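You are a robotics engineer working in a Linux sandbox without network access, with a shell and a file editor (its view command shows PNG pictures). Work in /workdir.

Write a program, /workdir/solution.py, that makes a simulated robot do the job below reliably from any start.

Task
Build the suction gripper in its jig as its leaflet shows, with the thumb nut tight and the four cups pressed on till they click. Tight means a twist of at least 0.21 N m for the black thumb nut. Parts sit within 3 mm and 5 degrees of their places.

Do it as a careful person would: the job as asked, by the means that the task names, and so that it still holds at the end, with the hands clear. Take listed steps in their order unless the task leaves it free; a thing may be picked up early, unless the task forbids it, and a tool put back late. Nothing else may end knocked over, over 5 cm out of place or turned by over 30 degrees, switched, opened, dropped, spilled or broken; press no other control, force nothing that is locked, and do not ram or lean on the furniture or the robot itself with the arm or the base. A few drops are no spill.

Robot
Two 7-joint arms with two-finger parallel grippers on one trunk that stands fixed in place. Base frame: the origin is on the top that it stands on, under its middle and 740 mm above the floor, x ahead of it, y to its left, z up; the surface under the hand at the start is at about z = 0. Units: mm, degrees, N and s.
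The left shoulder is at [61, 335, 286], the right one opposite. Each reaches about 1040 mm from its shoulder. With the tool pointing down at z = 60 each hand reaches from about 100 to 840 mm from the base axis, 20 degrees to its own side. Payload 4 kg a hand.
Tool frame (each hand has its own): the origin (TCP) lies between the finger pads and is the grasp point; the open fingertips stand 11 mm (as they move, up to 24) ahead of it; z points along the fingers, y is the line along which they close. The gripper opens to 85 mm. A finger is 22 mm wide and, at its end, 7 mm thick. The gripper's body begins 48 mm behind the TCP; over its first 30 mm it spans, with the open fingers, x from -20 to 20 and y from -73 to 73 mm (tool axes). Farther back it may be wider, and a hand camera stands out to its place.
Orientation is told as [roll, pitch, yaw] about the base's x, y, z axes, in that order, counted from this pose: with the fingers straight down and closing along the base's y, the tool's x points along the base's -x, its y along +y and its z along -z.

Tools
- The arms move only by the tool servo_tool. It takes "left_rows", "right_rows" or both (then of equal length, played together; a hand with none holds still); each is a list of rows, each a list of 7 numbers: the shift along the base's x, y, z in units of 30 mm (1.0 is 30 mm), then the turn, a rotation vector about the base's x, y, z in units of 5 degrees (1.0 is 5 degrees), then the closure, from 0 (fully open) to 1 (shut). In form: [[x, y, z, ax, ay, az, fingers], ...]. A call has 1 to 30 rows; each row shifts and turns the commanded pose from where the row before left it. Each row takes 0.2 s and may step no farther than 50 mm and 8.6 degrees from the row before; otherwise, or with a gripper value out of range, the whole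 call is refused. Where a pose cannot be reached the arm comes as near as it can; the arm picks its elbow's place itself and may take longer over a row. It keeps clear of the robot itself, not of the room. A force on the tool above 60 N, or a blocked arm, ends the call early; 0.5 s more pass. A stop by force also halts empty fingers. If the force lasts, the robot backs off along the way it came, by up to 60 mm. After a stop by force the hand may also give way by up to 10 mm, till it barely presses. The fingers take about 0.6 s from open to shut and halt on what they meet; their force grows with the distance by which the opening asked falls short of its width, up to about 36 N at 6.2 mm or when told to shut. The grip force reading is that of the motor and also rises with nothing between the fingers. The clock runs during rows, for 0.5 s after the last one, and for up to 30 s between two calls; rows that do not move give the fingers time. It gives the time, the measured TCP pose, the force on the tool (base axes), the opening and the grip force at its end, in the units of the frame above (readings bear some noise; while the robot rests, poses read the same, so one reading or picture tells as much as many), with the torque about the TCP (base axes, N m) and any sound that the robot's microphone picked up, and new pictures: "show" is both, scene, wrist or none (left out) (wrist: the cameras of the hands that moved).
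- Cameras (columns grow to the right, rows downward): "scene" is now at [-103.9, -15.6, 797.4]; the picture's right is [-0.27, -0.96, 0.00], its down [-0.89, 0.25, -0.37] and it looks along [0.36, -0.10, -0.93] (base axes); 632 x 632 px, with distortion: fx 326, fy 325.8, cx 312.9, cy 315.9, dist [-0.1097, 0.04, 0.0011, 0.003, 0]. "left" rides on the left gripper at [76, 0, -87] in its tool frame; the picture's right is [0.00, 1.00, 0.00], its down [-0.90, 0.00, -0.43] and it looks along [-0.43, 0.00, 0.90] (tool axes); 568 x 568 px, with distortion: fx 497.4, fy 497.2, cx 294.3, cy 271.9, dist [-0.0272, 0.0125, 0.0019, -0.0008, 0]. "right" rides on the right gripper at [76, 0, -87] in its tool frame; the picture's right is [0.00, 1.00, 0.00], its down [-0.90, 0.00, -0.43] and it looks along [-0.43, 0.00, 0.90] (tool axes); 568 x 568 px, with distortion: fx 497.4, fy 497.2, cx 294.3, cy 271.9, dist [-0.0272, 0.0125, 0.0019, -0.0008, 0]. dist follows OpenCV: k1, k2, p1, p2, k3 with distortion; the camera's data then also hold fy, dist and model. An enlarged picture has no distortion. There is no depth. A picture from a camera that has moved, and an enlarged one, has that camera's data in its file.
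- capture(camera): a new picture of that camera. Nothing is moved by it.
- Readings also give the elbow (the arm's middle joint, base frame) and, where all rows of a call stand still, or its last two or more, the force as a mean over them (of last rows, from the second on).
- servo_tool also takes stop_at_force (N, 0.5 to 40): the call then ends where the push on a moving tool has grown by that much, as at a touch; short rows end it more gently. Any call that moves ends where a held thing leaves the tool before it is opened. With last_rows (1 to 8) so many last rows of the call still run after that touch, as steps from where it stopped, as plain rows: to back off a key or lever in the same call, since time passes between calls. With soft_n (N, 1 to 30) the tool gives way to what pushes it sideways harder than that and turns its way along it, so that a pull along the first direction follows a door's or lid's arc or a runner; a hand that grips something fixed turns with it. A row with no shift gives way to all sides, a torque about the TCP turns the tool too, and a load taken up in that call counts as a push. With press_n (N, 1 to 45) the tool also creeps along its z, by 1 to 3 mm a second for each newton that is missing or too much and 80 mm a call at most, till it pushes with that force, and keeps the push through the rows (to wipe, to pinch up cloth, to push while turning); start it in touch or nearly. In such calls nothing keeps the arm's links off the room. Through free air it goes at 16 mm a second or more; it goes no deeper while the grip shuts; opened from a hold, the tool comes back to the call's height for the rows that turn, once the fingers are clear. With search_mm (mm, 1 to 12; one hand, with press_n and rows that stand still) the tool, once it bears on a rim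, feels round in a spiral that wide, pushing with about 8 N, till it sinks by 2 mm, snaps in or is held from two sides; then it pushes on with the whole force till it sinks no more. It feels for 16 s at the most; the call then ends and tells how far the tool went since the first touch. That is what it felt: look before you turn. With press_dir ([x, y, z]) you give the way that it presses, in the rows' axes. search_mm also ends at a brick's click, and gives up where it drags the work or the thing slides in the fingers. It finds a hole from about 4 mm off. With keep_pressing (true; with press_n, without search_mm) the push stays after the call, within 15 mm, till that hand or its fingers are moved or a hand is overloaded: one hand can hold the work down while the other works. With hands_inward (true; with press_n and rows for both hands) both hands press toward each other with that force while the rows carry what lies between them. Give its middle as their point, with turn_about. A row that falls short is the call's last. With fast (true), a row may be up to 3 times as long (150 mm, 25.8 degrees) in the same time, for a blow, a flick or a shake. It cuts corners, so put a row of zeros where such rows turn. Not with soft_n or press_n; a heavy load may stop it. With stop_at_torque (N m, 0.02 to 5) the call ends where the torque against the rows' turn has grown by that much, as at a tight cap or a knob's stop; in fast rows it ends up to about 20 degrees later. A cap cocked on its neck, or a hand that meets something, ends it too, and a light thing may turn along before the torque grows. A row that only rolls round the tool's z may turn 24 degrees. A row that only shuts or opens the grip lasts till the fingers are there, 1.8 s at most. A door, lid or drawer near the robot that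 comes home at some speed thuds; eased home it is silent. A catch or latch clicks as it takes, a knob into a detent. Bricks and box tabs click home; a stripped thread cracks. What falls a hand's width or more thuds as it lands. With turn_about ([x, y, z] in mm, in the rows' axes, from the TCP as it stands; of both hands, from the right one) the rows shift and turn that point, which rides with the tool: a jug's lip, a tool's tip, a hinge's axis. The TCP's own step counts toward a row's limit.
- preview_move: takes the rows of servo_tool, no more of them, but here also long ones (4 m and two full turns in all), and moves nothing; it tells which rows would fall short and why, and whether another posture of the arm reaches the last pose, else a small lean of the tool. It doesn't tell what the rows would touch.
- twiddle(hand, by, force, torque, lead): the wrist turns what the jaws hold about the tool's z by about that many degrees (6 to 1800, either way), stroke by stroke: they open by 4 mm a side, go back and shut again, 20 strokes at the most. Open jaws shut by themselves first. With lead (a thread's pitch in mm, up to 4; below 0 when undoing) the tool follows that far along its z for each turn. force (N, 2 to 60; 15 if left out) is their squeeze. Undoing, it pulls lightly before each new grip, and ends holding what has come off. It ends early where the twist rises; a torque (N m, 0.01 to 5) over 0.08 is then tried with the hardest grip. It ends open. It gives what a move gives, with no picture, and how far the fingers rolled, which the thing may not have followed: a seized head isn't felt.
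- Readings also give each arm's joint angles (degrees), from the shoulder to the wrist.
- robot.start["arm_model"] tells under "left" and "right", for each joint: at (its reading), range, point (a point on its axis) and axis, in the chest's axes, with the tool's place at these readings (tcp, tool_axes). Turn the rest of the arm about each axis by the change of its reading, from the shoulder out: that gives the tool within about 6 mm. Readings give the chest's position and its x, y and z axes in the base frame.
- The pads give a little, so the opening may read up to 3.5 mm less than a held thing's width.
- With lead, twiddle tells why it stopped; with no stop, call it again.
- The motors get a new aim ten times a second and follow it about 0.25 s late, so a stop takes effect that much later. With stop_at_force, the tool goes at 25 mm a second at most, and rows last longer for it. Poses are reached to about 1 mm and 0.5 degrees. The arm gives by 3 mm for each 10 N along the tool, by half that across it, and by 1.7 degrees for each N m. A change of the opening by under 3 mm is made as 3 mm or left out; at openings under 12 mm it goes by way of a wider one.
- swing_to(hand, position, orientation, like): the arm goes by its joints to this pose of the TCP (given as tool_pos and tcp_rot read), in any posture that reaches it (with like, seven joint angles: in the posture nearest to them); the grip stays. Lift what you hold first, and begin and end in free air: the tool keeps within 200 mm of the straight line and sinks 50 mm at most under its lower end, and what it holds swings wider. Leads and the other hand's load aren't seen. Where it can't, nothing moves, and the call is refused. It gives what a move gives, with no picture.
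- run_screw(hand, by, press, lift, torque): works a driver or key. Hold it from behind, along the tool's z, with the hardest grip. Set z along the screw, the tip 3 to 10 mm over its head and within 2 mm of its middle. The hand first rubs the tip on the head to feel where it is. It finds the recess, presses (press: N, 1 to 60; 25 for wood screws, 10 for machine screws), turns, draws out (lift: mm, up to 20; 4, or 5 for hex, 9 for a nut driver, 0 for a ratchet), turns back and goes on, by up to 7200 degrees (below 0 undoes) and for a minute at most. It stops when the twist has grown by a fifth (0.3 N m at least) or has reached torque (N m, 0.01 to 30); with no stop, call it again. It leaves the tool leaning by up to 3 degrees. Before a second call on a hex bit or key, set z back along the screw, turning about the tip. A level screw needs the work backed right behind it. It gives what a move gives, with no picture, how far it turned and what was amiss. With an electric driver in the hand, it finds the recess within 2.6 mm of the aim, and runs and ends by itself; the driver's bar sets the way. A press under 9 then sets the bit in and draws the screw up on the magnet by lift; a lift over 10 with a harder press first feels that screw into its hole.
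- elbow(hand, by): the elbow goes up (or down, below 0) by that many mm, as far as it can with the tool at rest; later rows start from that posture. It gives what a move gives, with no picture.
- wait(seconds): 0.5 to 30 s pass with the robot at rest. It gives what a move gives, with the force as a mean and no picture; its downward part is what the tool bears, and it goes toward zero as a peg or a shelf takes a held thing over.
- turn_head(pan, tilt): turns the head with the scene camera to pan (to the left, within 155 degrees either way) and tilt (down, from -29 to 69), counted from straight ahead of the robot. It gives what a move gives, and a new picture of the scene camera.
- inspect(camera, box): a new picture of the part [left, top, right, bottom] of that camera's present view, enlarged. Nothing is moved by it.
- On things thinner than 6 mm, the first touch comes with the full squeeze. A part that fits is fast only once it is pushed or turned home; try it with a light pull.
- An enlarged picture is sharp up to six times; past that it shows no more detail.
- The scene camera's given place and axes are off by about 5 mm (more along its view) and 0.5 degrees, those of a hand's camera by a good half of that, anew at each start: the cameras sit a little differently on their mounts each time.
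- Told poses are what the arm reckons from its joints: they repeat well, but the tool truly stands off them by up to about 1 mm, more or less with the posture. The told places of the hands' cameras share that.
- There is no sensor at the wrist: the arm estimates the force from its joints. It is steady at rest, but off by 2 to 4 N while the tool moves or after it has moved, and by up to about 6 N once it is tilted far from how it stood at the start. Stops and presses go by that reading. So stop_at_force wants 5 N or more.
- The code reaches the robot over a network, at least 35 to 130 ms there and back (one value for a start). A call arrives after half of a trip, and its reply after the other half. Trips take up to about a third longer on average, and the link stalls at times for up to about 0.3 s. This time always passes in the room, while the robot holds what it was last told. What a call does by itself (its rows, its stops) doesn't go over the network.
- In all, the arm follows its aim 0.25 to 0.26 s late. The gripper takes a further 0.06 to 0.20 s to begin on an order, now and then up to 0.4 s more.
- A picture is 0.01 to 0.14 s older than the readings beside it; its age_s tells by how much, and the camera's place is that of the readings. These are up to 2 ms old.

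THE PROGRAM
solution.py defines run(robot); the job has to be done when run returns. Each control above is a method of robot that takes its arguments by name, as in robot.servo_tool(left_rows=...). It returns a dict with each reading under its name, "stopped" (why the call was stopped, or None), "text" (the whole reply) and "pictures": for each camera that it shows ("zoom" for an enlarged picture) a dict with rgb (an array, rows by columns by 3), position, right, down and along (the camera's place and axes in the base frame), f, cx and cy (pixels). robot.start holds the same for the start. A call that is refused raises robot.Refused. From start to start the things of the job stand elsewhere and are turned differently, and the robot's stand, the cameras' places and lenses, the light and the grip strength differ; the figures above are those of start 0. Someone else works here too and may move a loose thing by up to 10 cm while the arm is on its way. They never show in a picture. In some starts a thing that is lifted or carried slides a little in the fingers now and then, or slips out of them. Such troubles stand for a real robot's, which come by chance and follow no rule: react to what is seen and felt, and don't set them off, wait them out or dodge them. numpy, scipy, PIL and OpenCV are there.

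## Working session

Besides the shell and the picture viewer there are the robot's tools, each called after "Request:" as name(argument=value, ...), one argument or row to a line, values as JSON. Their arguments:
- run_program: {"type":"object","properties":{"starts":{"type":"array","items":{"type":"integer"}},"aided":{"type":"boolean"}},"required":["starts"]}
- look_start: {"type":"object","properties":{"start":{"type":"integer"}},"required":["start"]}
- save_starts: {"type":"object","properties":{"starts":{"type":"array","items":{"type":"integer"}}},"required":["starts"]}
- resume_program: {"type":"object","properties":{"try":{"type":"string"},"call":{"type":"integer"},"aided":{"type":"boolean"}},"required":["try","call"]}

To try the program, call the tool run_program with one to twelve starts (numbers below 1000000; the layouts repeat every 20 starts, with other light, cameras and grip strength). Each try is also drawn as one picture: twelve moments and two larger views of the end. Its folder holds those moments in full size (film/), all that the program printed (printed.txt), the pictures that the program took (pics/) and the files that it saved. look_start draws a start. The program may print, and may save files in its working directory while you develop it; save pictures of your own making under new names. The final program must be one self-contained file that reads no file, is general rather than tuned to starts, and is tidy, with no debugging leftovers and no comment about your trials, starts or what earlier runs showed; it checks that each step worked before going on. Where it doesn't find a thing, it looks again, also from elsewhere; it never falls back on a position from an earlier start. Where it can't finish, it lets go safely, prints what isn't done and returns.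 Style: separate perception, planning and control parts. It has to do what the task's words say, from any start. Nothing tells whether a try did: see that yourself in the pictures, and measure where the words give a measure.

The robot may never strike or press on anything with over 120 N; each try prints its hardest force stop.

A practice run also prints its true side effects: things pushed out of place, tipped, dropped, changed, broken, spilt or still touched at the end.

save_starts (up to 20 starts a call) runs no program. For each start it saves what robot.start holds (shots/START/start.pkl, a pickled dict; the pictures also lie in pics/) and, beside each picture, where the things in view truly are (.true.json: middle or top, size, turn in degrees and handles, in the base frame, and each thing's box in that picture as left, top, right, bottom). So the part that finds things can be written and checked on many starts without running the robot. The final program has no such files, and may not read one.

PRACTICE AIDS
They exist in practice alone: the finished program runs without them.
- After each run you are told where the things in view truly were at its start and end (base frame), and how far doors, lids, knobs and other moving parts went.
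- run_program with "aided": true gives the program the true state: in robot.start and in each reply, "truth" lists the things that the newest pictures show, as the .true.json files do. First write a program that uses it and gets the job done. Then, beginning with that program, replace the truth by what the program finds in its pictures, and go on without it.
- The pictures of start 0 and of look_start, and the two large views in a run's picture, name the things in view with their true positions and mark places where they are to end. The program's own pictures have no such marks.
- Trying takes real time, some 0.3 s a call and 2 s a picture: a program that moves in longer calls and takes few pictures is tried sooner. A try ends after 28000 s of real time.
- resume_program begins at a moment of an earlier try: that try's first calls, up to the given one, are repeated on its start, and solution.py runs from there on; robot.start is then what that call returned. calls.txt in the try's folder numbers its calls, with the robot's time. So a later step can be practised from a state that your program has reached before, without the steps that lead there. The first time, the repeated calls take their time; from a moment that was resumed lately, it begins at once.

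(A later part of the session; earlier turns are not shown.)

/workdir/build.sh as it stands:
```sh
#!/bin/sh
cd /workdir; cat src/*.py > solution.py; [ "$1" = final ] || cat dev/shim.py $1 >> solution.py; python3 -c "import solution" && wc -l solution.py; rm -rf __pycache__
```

```bash
cd /workdir; grep '^##' runs/059_start134/log.txt | grep 'SURVEY\|GUESS\|LOCATED\|TAKE\|^## [a-z]' | cut -c1-330 | head -32; ls runs/059_start134/pics | head -12
```

```text
## SURVEY [(' cup', 259, -381, 0.78), (' cup', 448, -344, 0.78), (' cup', 187, -403, 0.77), ('lder', 154, -162, 0.72), ('lder', 399, -264, 0.65), ('lder', 406, -88, 0.64), (' arm', 327, 170, 0.77), (' arm', 247, -274, 0.74), (' nut', 433, -176, 0.85), ('hub', 403, 37, 0.6), ('disc', 206, 185, 0.83)] MISSING
## TAKE hub [403.0, 37.0, 30.0] tilt 0 right open 18.0 touch 192 pitch 0 seat
## TAKE cup holder [154.0, -162.0, 23.0] tilt 0 left open 18.0 touch 9 pitch 0 seat
## TAKE cup holder [399.0, -264.0, 23.0] tilt 0 right open 18.0 touch 9 pitch 0 seat
## TAKE cup holder [406.0, -88.0, 23.0] tilt 0 right open 18.0 touch 8 pitch 0 seat
## GUESS cup holder at [25.0, 30.0, 15.0] [(4, -43, 22, 0.37), (-38, -43, 45, 0.35), (3, 48, 158, 0.34), (8, -40, 135, 0.32)] TRUE None cpu1
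## LOCATED cup holder NONE cpu7
## GUESS cup holder at [285.0, -100.0, 15.0] [(320, -97, 158, 0.85), (321, -100, 22, 0.65), (311, -102, 135, 0.54), (217, -100, 0, 0.48)] TRUE ([220.0, -100.0, 33.0], 0) cpu1
## LOCATED cup holder NONE cpu6
## GUESS cup holder at [155.0, -360.0, 15.0] [(211, -413, 45, 0.6), (216, -413, 45, 0.58), (148, -412, 90, 0.53), (153, -415, 135, 0.52)] TRUE None cpu1
## LOCATED cup holder NONE cpu7
## GUESS cup holder at [155.0, -490.0, 15.0] [(222, -464, 135, 0.61), (211, -470, 158, 0.55), (207, -459, 158, 0.54), (218, -561, 45, 0.53)] TRUE None cpu1
## LOCATED cup holder NONE cpu6
## GUESS cup holder at [155.0, 30.0, 15.0] [(206, -17, 158, 0.42), (220, -17, 112, 0.36), (207, -32, 90, 0.29), (207, -17, 22, 0.29)] TRUE None cpu1
## LOCATED cup holder NONE cpu6
## GUESS cup holder at [25.0, -100.0, 15.0] [(59, -79, 180, 1.04), (56, -74, 0, 0.82), (55, -72, 135, 0.8), (57, -78, 45, 0.66)] TRUE ([57.0, -78.0, 23.0], 0) cpu1
## LOCATED cup holder s0.76 [57.2, -77.8, 24.1] tilt 0 bottom 1.1 TRUE d[-0.2, -0.2, -1.1] tilt 0 cpu6
## cup holder: no cup holder is in sight and in reach
## GUESS cup holder at [57.0, -78.0, 15.0] [(61, -78, 180, 1.07), (54, -78, 0, 1.07), (49, -76, 135, 0.76), (57, -78, 45, 0.71)] TRUE ([57.0, -78.0, 23.0], 0) cpu1
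## LOCATED cup holder s0.78 [57.2, -77.9, 24.1] tilt 1 bottom 1.0 TRUE d[-0.2, -0.1, -1.1] tilt 0 cpu7
## SURVEY [(' cup', 259, -381, 0.78), (' cup', 448, -344, 0.78), (' cup', 187, -403, 0.77), (' arm', 327, 170, 0.77), (' arm', 247, -274, 0.74), (' nut', 433, -176, 0.85), ('disc', 206, 185, 0.83), ('lder', 57, -78, 0.78)] MISSING
## TAKE cup holder [57.0, -78.0, 23.0] tilt 0 left open 18.0 touch 8 pitch 0 seat
## TAKE long blue arm [327.0, 170.0, 7.0] tilt 0 right open 18.0 touch 174 pitch 0 seat
## TAKE short black arm [247.0, -274.0, 7.0] tilt 0 left open 18.0 touch 173 pitch 0 seat
## TAKE clamp disc [206.0, 185.0, 4.0] tilt 0 right open 18.0 touch 4 pitch 0 seat
## TAKE thumb nut [433.0, -176.0, 7.0] tilt 0 right open 18.0 touch 8 pitch 0 seat
## TAKE suction cup [259.0, -381.0, 15.0] tilt 0 left open 18.0 touch 17 pitch -10 seat
## TAKE suction cup [448.0, -344.0, 15.0] tilt 0 right open 18.0 touch 17 pitch 0 seat
## TAKE suction cup [187.0, -403.0, 15.0] tilt 0 left open 18.0 touch 17 pitch -10 seat
## GUESS suction cup at [25.0, 30.0, 15.0] [(-31, 28, 68, 0.42), (-34, 1, 112, 0.42), (-17, 32, 45, 0.38), (14, 46, 135, 0.37)] TRUE None cpu2
## LOCATED suction cup NONE cpu10
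## GUESS suction cup at [285.0, -100.0, 15.0] [(251, -129, 22, 0.77), (245, -134, 158, 0.72), (244, -129, 45, 0.59), (254, -121, 22, 0.56)] TRUE ([220.0, -100.0, 62.0], 0) cpu2
000_left.json
000_left.png
000_right.json
000_right.png
000_scene.json
000_scene.png
007_scene.json
007_scene.png
008_zoom.json
008_zoom.png
009_zoom.json
009_zoom.png
```

```bash
cd /workdir; grep -n "^def things_in" -B2 -A48 src/20_view.py; grep -n "^def colour_spots" -A16 src/20_view.py; grep -n "^def viewpoints" -A22 src/30_plan.py
```

```text
526-
527-
528:def things_in(views, wanted):
529-    """The things that the views show, up to the count that is wanted of each kind."""
530-    things = []
531-    for kind, count in wanted.items():
532-        found = []
533-        for view in views:
534-            if sum(thing.score > kind.least_score + 0.2 for thing in found) < count:
535-                found = distinct(found + found_anywhere(view.without(things, 4), kind, count))[:count]
536-        things += found
537-    return things
538-
539-
540-STEADY_IN_HAND = (1.0, 0.4, 0.3, 0.1, 0.1, 0.5)
541-SLID_IN_HAND = (3.5, 0.4, 3.5, 0.3, 5.0, 0.5)
542-
543-
544-def fitted_in_hand(view, tool, load, opening):
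545-    """A held thing's pose in the tool's frame; it is taken as slid only where that fits clearly better."""
546-    squeeze = np.diag([1.0, min((opening + 1.5) / 32, 1.0) if load.kind is CUP else 1.0, 1.0, 1.0])
547-    pad = finger_reach(opening) - 6.0
548-
549-    def fitted(x, z, swing, spread, reach):
550-        slide = shift(x, 0.0, z + pad) @ turn(y=swing) @ shift(z=-pad)
551-        thing = refined([view], load.moved(tool @ squeeze @ slide), spread, reach, tool)
552-        return Thing(load.kind, rigid(inv(tool @ squeeze) @ thing.pose), thing.score)
553-
554-    steady = fitted(0, 0, 0, STEADY_IN_HAND, 3.0)
555-    slides = [(0, 0), (0, 6), (0, -6), (6, 0), (-6, 0)]
556-    swings = (0, -12, 12, -25, 25, -45, 45) if steady.score < 0.4 else (0,)
557-    slid = best_first(fitted(*slide, swing, SLID_IN_HAND, 4.0) for slide, swing in product(slides, swings))[0]
558-    has_moved = norm(slid.skin - load.skin, axis=1).max() > 2.5
559-    return slid if has_moved and slid.score > max(steady.score + 0.08, LEAST_SLID) else steady
430:def colour_spots(view, kind):
431-    """The places where a patch of the kind's colour has about its width, likeliest first."""
432-    scale = view.scale_at(view.point_at(np.array(view.hidden.shape[::-1]) / 2, 0.0))
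433-    mask = cv2.medianBlur((view.colours[kind.colour] & ~view.hidden).astype(np.uint8), 3)
434-    if kind.colour != "brass":
435-        mask = cv2.morphologyEx(mask, cv2.MORPH_CLOSE, round_kernel((4 + kind.girth / 8) * scale))
436-    depth = blurred(cv2.distanceTransform(mask, cv2.DIST_L2, 5), 1.0)
437-    rows, columns = np.nonzero((depth >= cv2.dilate(depth, np.ones((7, 7)))) & (depth > 2))
438-    places = view.point_at(np.column_stack([columns, rows]), kind.shape.middle[2])
439-    girths = depth[rows, columns] / [view.scale_at(place) for place in places]
440-    oddness = np.abs(np.log(girths / kind.girth))
441-    spots = []
442-    for index in np.argsort(oddness):
443-        if oddness[index] < 0.6 and all(norm(places[index] - spot) > 25 for spot in spots):
444-            spots.append(places[index])
445-    return spots
446-
451:def viewpoints(place, reach, room):
452-    """Up to three tool poses from which a hand's camera sees a place from different sides."""
453-    options, chosen = [], []
454-    for yaw, pitch in product(range(0, 360, 20), (0, -20, 15, -40)):
455-        tool = tool_pose(place, yaw, pitch) @ shift(z=-VIEW_DISTANCE)
456-        cost = reach.strain(tool) + abs(pitch) / 5
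457-        if cost < math.inf and room.hand_clearance(tool, 85.0) > 20:
458-            options.append((cost, tool, apply(tool, HAND_CAMERA)))
459-    for _ in options[:3]:
460-        chosen.append(min(options, key=lambda option: option[0] - min(
461-            [norm(option[2] - other[2]) for other in chosen], default=0.0) / 8))
462-    return sorted((tool for _, tool, _ in chosen), key=reach.roll)
463-
464-
465-def turns_to_upright(thing):
466-    """How many quarter turns in the fingers a part needs to be upright."""
467-    if thing.kind in BARS and abs(thing.pose[2, 1]) > 0.7:
468-        return 2
469-    quarters = round(tilt(thing.pose) / 90)
470-    return quarters % 2 if thing.kind is DISC else quarters
471-
472-
473-def squared(thing):
```

```bash
cd /workdir; grep '^##' runs/059_start134/log.txt | grep 'SURVEY\|GUESS\|LOCATED\|TAKE\|^## [a-z]' | cut -c1-230 | tail -n +33; sed -n '/^class Bench/,/def lost_at/p' src/30_plan.py; grep -n "^def clutter_in" -A32 src/20_view.py; python3 -c "
from PIL import Image
ims=[Image.open('runs/059_start134/pics/%s.png'%f).convert('RGB').resize((800,800)) for f in ('008_zoom','009_zoom')]
W=Image.new('RGB',(1600,800))
for i,im in enumerate(ims): W.paste(im,(i*800,0))
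W.save('/tmp/a.png')"
```

```text
## LOCATED suction cup NONE cpu9
## GUESS suction cup at [155.0, -360.0, 15.0] [(134, -390, 68, 0.43), (91, -354, 22, 0.27), (111, -380, 68, 0.26), (124, -410, 112, 0.25)] TRUE None cpu1
## LOCATED suction cup NONE cpu9
## GUESS suction cup at [155.0, -490.0, 15.0] [(212, -464, 45, 1.07), (212, -463, 158, 1.06), (199, -468, 0, 0.94), (204, -465, 112, 0.91)] TRUE ([203.0, -468.0, 15.0], 0) cpu1
## LOCATED suction cup s0.78 [202.6, -466.7, 16.0] tilt 0 bottom 1.0 TRUE d[0.4, -1.3, -1.0] tilt 0 cpu5
## TAKE suction cup [203.0, -467.0, 15.0] tilt 0 right open 18.0 touch 17 pitch 20 seat
## cpu 156
class Bench:
    """What is known of where things are, and of the steps that are done."""

    def __init__(self, shoulders):
        self.stands = MAST_FOOT + [MAST]
        for x, y, z in shoulders:
            self.stands += [column_points(x, y, POST_RADIUS, 0.0, z - JOINT_RADIUS),
                            column_points(x, y, JOINT_RADIUS, z - JOINT_RADIUS, z + JOINT_RADIUS)]
        self.clutter = np.zeros((0, 3))
        self.unseen = np.zeros((0, 3))      # places, 10 mm apart, that the head doesn't see
        self.jig = None
        self.loose, self.done = [], []
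        self.lost = []      # parts that have gone from where they were last known to be
        self.failed = []    # the kind, hand and grasp of each move that went wrong

    def at_seat(self, step):
        return Thing(step.kind, self.jig.pose @ step.seat)

    @property
    def seated(self):
        return [self.at_seat(step) for step in self.done]

    @property
    def known(self):
        return [self.jig] + self.seated + self.loose

    @property
    def to_do(self):
        return [step for step in STEPS if step not in self.done]

    @property
    def unsecured(self):
        """The steps that are done, but whose parts could still be knocked out."""
        return [step for step in self.done
                if not step.is_fastened and not any(other.covers(step) for other in self.done)]

    def out_of_place(self, steps, views):
        """Those of the steps whose parts the views don't show in their seats."""
        def all_but(step):
            return [self.jig] + [self.at_seat(other) for other in self.done if other is not step]

        return [step for step in steps if not is_in_place(views, self.at_seat(step), all_but(step))]

    def wanted(self):
        """How many parts of each kind are still to go in, the easiest to tell first."""
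        kinds = [step.kind for step in self.to_do]
        return {kind: kinds.count(kind) for kind in (CUP, HOLDER, LONG_ARM, SHORT_ARM, NUT, HUB, DISC)}

    def has_loose(self, kind):
        return any(thing.kind is kind for thing in self.loose)

    def lacks(self, kind):
        return sum(thing.kind is kind for thing in self.loose) < self.wanted()[kind]

    def lose(self, thing):
        self.loose = [other for other in self.loose if other is not thing]
        self.lost.append(thing)

    def add(self, thing):
        """Notes a part that was found; one that is about upright on the bench is so exactly."""
        if thing is not None:
            thing = squared(thing)
            if tilt(thing.pose) < 6 and thing.bottom < 3 and not self.is_over_jig(thing.skin):
                thing.pose = flat(*thing.pose[:2, 3], heading(thing.pose))
            self.loose.append(thing)
            self.lost = [other for other in self.lost if self.lacks(other.kind)]

    def last_places(self, kind):
        """Where parts of a kind were lost, the latest first."""
        return [thing.middle * (1, 1, 0) + 15 * UP for thing in self.lost[::-1] if thing.kind is kind]

    def leads(self, kind, news, spots):
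        """Places to look for a part: where one has turned up or was lost, patches of its colour, the jig."""
        places = news + self.last_places(kind)
        if len(places) > len(news):
            spots = sorted(spots, key=lambda spot: norm(spot - places[len(news)]))[:4]
            spots += list(apply(self.jig.pose, [(45, 0, 20), (-45, 0, 20), (0, 0, 60)]))
            places += sorted(spots, key=lambda spot: norm(spot - places[len(news)]))
        return [place for index, place in enumerate(places)
                if index < len(news) or all(norm(place - other) > 35 for other in places[:index])]

    def lost_at(self, kind, place):
498:def clutter_in(view):
499-    """Points on whatever else stands on the bench: low things, and boards that lean back at its far side."""
500-    step = 5.0
501-    xs, ys = np.arange(BENCH_X[0], BENCH_X[1] + 100, step), np.arange(*BENCH_Y, step)
502-    cells = grid(xs, ys, [0.0]).reshape(len(xs), len(ys), 3)
503-    foreign = view.colours["any"] & ~view.hidden
504-    taken, yellow = (view.looked_up(mask, view.project(cells)).astype(np.uint8)
505-                     for mask in (foreign, view.colours["brass"]))
506-    floor_line = cv2.dilate(cv2.morphologyEx(yellow, cv2.MORPH_OPEN, np.ones((17, 1))), np.ones((31, 1)))
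507-    taken = cv2.morphologyEx(taken & ~floor_line, cv2.MORPH_OPEN, np.ones((3, 3)))
508-    _, labels, sizes, _ = cv2.connectedComponentsWithStats(taken)
509-    is_board = (sizes[labels, cv2.CC_STAT_AREA] * step ** 2 > 120 ** 2) & (taken > 0) & (cells[..., 0] > 380)
510-    points = [np.zeros((0, 3))]
511-    standing = cells[(taken > 0) & ~is_board]
512-    for height in np.arange(5, 60, 10):
513-        standing = standing[view.looked_up(foreign, view.project(standing + height * UP))]
514-        points.append(standing + height * UP)
515-    columns = np.flatnonzero(is_board.any(0))
516-    if len(columns):
517-        feet = cells[median_filter(is_board.argmax(0)[columns], 15, mode="nearest"), columns]
518-        points += [feet + height * np.array([0.5, 0.0, 1.0]) for height in np.arange(0, 280, 8)]
519-    return np.vstack(points)
520-
521-
522-def unseen_in(views):
523-    """Places on the bench, 10 mm apart, that none of the views shows."""
524-    places = grid(np.arange(*BENCH_X, 10.0), np.arange(*BENCH_Y, 10.0), [5.0])
525-    return places[~np.any([view.shows(view.project(places)) for view in views], 0)]
526-
527-
528-def things_in(views, wanted):
529-    """The things that the views show, up to the count that is wanted of each kind."""
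530-    things = []
```

View /tmp/a.png

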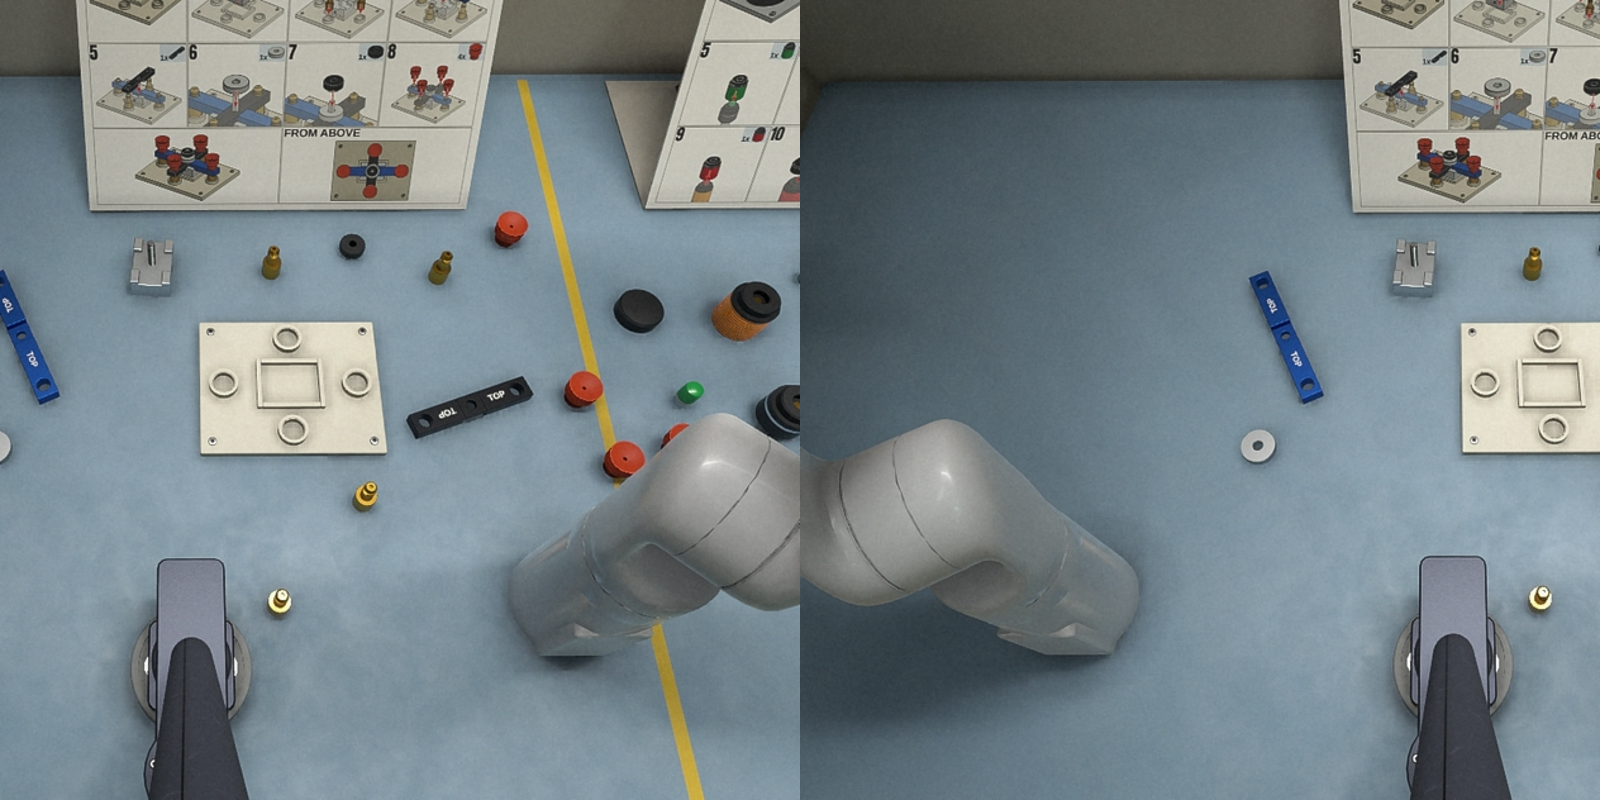

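```bash
cd /workdir; ./build.sh final; md5sum solution.py /tmp/solution_final_d.py; grep -n '#' solution.py | grep -v '# ====\|# ----' | cut -c1-170; grep -n 'print(' solution.py; grep -nic 'truth\|pickle\|open(\|debug\|trial' solution.py
```

```text
2296 solution.py
61927f9e7552e5799884ba47ea4e2dc2  solution.py
61927f9e7552e5799884ba47ea4e2dc2  /tmp/solution_final_d.py
24:# Geometry
305:POST_RADIUS, JOINT_RADIUS = 47.0, 68.0  # of the post that an arm stands on, and round its bending joints
317:    girth: float            # half the width of its outline
318:    least_score: float      # a fit that scores less is something else
319:    yaw_step: float = 0.0   # the step of a search through its yaw; 0 for round things
364:# Perception
368:SEARCH_RADIUS = 75.0    # round a place that a hand's camera examines
753:    most_inside = 0.4 if thing.kind is CUP else 0.03    # a cup takes a holder's pin
923:# Planning
931:    face: np.ndarray        # points of the part, 1 mm apart, that a pad can bear on
987:    entry: float            # how far above its seat it first meets anything
988:    rest: float = 0.0       # and how far above it a light push leaves it
1005:OPEN_BY = (18.0, 9.0)   # the opening beyond a part's width on the way down to it, roomy and tight
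1006:RELEASE_BY = 10.0       # and on the way up from it
1007:PITCHES = range(-60, 41, 10)    # of the tool at a grasp
1008:PAD_OFFSETS = ((0.0, 0.0), (0.0, 3.0), (6.0, 0.0), (-6.0, 0.0))     # aside and up
1009:BITE = 8.0              # how far the fingertips go past a grip's point
1010:FLOOR_GAP = 2.5         # under the fingertips
1011:LOOK_HEIGHT = 90.0      # above a grasp, for the first look
1012:LAST_STRETCH = 30.0     # and for the second
1013:VIEW_DISTANCE = 150.0   # of the TCP from a place that it examines
1014:CARRY_HEIGHT = 88.0     # of a carried part's underside
1015:HOVER_GAP = 6.0         # above a part's entry, for the last look
1017:EASY_GRASP = 62.0       # a grasp that costs more is a last resort
1018:DRAG_STROKE = 24.0      # a part that rolls under the fingertips mustn't roll past their end
1024:    postures: list = None   # the joint angles at each pose, if the arm is to go by its joints
1031:    NEAREST, FARTHEST = 262.0, 712.0    # of the wrist from the shoulder
1032:    MOST_BEND, MOST_ROLL = 106.0, 148.0  # of the last two joints
1191:        self.unseen = np.zeros((0, 3))      # places, 10 mm apart, that the head doesn't see
1194:        self.lost = []      # parts that have gone from where they were last known to be
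1195:        self.failed = []    # the kind, hand and grasp of each move that went wrong
1462:    load: Thing             # the part in the tool's frame
1463:    opening: float          # on the way down
1464:    rest: Thing             # the part as it is to lie, at the origin
1466:    step: Step = None       # the step that this does, if the goal is a seat
1478:    touch: np.ndarray       # the tool's pose
1611:# Control
1662:    DRAG_PRESS = 2.5    # mm of the arm's give, for a light push
1840:# The job
1843:HEAD_POSES = ((0, 62), (12, 66), (-12, 58))     # pan and tilt; the next is tried while the jig isn't found
1845:CALIBRATION_POSES = ((125, 190.0), (45, 115.0), (-35, 190.0), (-115, 115.0))   # roll and height
1846:SAFE_HEIGHT = 120.0     # of the TCP, with the fingers clear of all parts
1849:NUT_TORQUES = (0.34,) * 7 + (0.29,) * 3 + (0.26,) * 2   # N m; the lower ones are for fingers that slip
1852:SWEEP_STAGGERS = (0.0, 65.0)    # of the searches of the whole bench that may fail
1853:MISHAPS = (Trouble, ValueError, cv2.error)      # the last two where nothing can be fitted to a picture
1862:        self.plan = None            # of the part that is in the working hand
1975:                print(f"looking for the {kind.name}: {trouble}")
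2245:            print(f"{trouble}; lowering it where it is")
2280:                print(f"{step.kind.name}: {trouble}")
2286:            print("not done:", ", ".join(step.kind.name for step in self.bench.to_do))
2292:                print(f"withdrawing: {trouble}")
2
```

Request:
run_program(
  starts=[140,154],
  aided=false,
)

```text
start 140: the program ran to its end; ended at 851 s after 375 calls; force stops 0; side effects: none; picture: runs/060_start140/film.png
truly, at the start (base frame, mm): gripper hub middle [468.0, -165.0, 31.0], turned -107.0 degrees; brass cup holder middle [256.0, 26.0, 23.0], turned -175.0 degrees; brass cup holder middle [354.0, -268.0, 23.0], turned -106.0 degrees; brass cup holder middle [489.0, -51.0, 23.0], turned -120.0 degrees; brass cup holder middle [288.0, -236.0, 23.0], turned 142.0 degrees; long blue arm middle [395.0, 145.0, 7.0], turned -51.0 degrees; short black arm middle [452.0, 29.0, 7.0], turned 169.0 degrees; clamp disc middle [248.0, 118.0, 5.0], turned -147.0 degrees; black thumb nut middle [236.0, -346.0, 7.0], turned 35.0 degrees; red suction cup middle [209.0, -77.0, 15.0], turned -112.0 degrees; red suction cup middle [436.0, -251.0, 15.0], turned 61.0 degrees; red suction cup middle [371.0, -410.0, 15.0], turned 11.0 degrees; red suction cup middle [184.0, -181.0, 15.0], turned 141.0 degrees; black top cover middle [405.0, -470.0, 9.0], turned 180.0 degrees; gripper leaflet middle [634.0, -100.0, 133.0], turned -90.0 degrees; orange lens middle [395.0, -570.0, 26.0], turned 180.0 degrees
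truly, at the end (base frame, mm): gripper hub middle [320.0, -100.0, 41.0], turned -90.0 degrees; brass cup holder middle [370.0, -100.0, 33.0], turned -90.0 degrees; brass cup holder middle [320.0, -167.0, 33.0], turned 161.0 degrees; long blue arm middle [320.0, -100.0, 39.0], turned -90.0 degrees; short black arm middle [320.0, -100.0, 39.0], turned 180.0 degrees; clamp disc middle [319.0, -100.0, 50.0], turned -177.0 degrees; black thumb nut middle [320.0, -100.0, 62.0], turned 18.0 degrees; red suction cup middle [320.0, -34.0, 62.0], turned -97.0 degrees; red suction cup middle [370.0, -100.0, 62.0], turned -164.0 degrees; red suction cup middle [270.0, -100.0, 62.0], turned 72.0 degrees; red suction cup middle [320.0, -166.0, 62.0], turned 162.0 degrees; orange lens middle [395.0, -570.0, 26.0], turned 180.0 degrees; black terminal base middle [285.0, -580.0, 21.0], turned 180.0 degrees; green light insert middle [305.0, -490.0, 16.0], turned 180.0 degrees; red light insert middle [445.0, -660.0, 16.0], turned 180.0 degrees; black top cover middle [405.0, -470.0, 9.0], turned 180.0 degrees
suction cup: the suction cup isn't where it was

start 154: the program ran to its end; ended at 1212 s after 551 calls; force stops 0; side effects: none; picture: runs/060_start154/film.png
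truly, at the start (base frame, mm): gripper hub middle [407.0, 38.0, 31.0], turned -4.0 degrees; brass cup holder middle [401.0, -267.0, 23.0], turned -178.0 degrees; brass cup holder middle [152.0, -163.0, 23.0], turned 88.0 degrees; brass cup holder middle [57.0, -78.0, 23.0], turned 64.0 degrees; brass cup holder middle [408.0, -89.0, 23.0], turned 127.0 degrees; long blue arm middle [329.0, 173.0, 7.0], turned 25.0 degrees; short black arm middle [246.0, -277.0, 7.0], turned -71.0 degrees; clamp disc middle [206.0, 189.0, 5.0], turned -100.0 degrees; black thumb nut middle [436.0, -178.0, 7.0], turned 126.0 degrees; red suction cup middle [450.0, -348.0, 15.0], turned -122.0 degrees; red suction cup middle [185.0, -408.0, 15.0], turned 129.0 degrees; red suction cup middle [203.0, -468.0, 15.0], turned -159.0 degrees; red suction cup middle [258.0, -385.0, 15.0], turned 94.0 degrees; gripper leaflet middle [584.0, -100.0, 133.0], turned -90.0 degrees; orange lens middle [345.0, -570.0, 26.0], turned 180.0 degrees; black top cover middle [355.0, -470.0, 9.0], turned 180.0 degrees
truly, at the end (base frame, mm): gripper hub middle [270.0, -100.0, 41.0], turned 90.0 degrees; brass cup holder middle [220.0, -100.0, 33.0], turned -161.0 degrees; brass cup holder middle [270.0, -34.0, 33.0], turned 109.0 degrees; brass cup holder middle [320.0, -100.0, 33.0], turned 130.0 degrees; long blue arm middle [270.0, -100.0, 39.0], turned 90.0 degrees; short black arm middle [270.0, -100.0, 39.0], turned 0.0 degrees; clamp disc middle [270.0, -100.0, 50.0], turned -129.0 degrees; black thumb nut middle [270.0, -100.0, 62.0], turned 124.0 degrees; red suction cup middle [270.0, -34.0, 62.0], turned -61.0 degrees; red suction cup middle [220.0, -100.0, 62.0], turned -126.0 degrees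; red suction cup middle [320.0, -100.0, 62.0], turned -71.0 degrees; red suction cup middle [270.0, -166.0, 62.0], turned 155.0 degrees; orange lens middle [345.0, -570.0, 26.0], turned 180.0 degrees; black terminal base middle [235.0, -580.0, 21.0], turned 180.0 degrees; red light insert middle [395.0, -660.0, 16.0], turned 180.0 degrees; green light insert middle [255.0, -490.0, 16.0], turned 180.0 degrees
cup holder: no cup holder is in sight and in reach
```

```bash
cd /workdir; grep -ni 'truth\|pickle\|open(\|debug\|trial' solution.py; md5sum solution.py runs/060_start154/solution.py runs/058_start128/solution.py runs/055_start96/solution.py; grep -l 'slipped' runs/05[58]_*/printed.txt runs/060_*/printed.txt | wc -l; cat runs/05[58]_*/printed.txt runs/060_*/printed.txt | grep -c 'slipped'; grep -l "isn't where it was" runs/05[58]_*/printed.txt runs/060_*/printed.txt | wc -l;  grep -l "not done" runs/05[58]_*/printed.txt runs/060_*/printed.txt | wc -l
```

```text
572:        def misfit(trial):
573:            poses = placed(trial * spread)
61927f9e7552e5799884ba47ea4e2dc2  solution.py
61927f9e7552e5799884ba47ea4e2dc2  runs/060_start154/solution.py
61927f9e7552e5799884ba47ea4e2dc2  runs/058_start128/solution.py
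61927f9e7552e5799884ba47ea4e2dc2  runs/055_start96/solution.py
5
11
12
0
```

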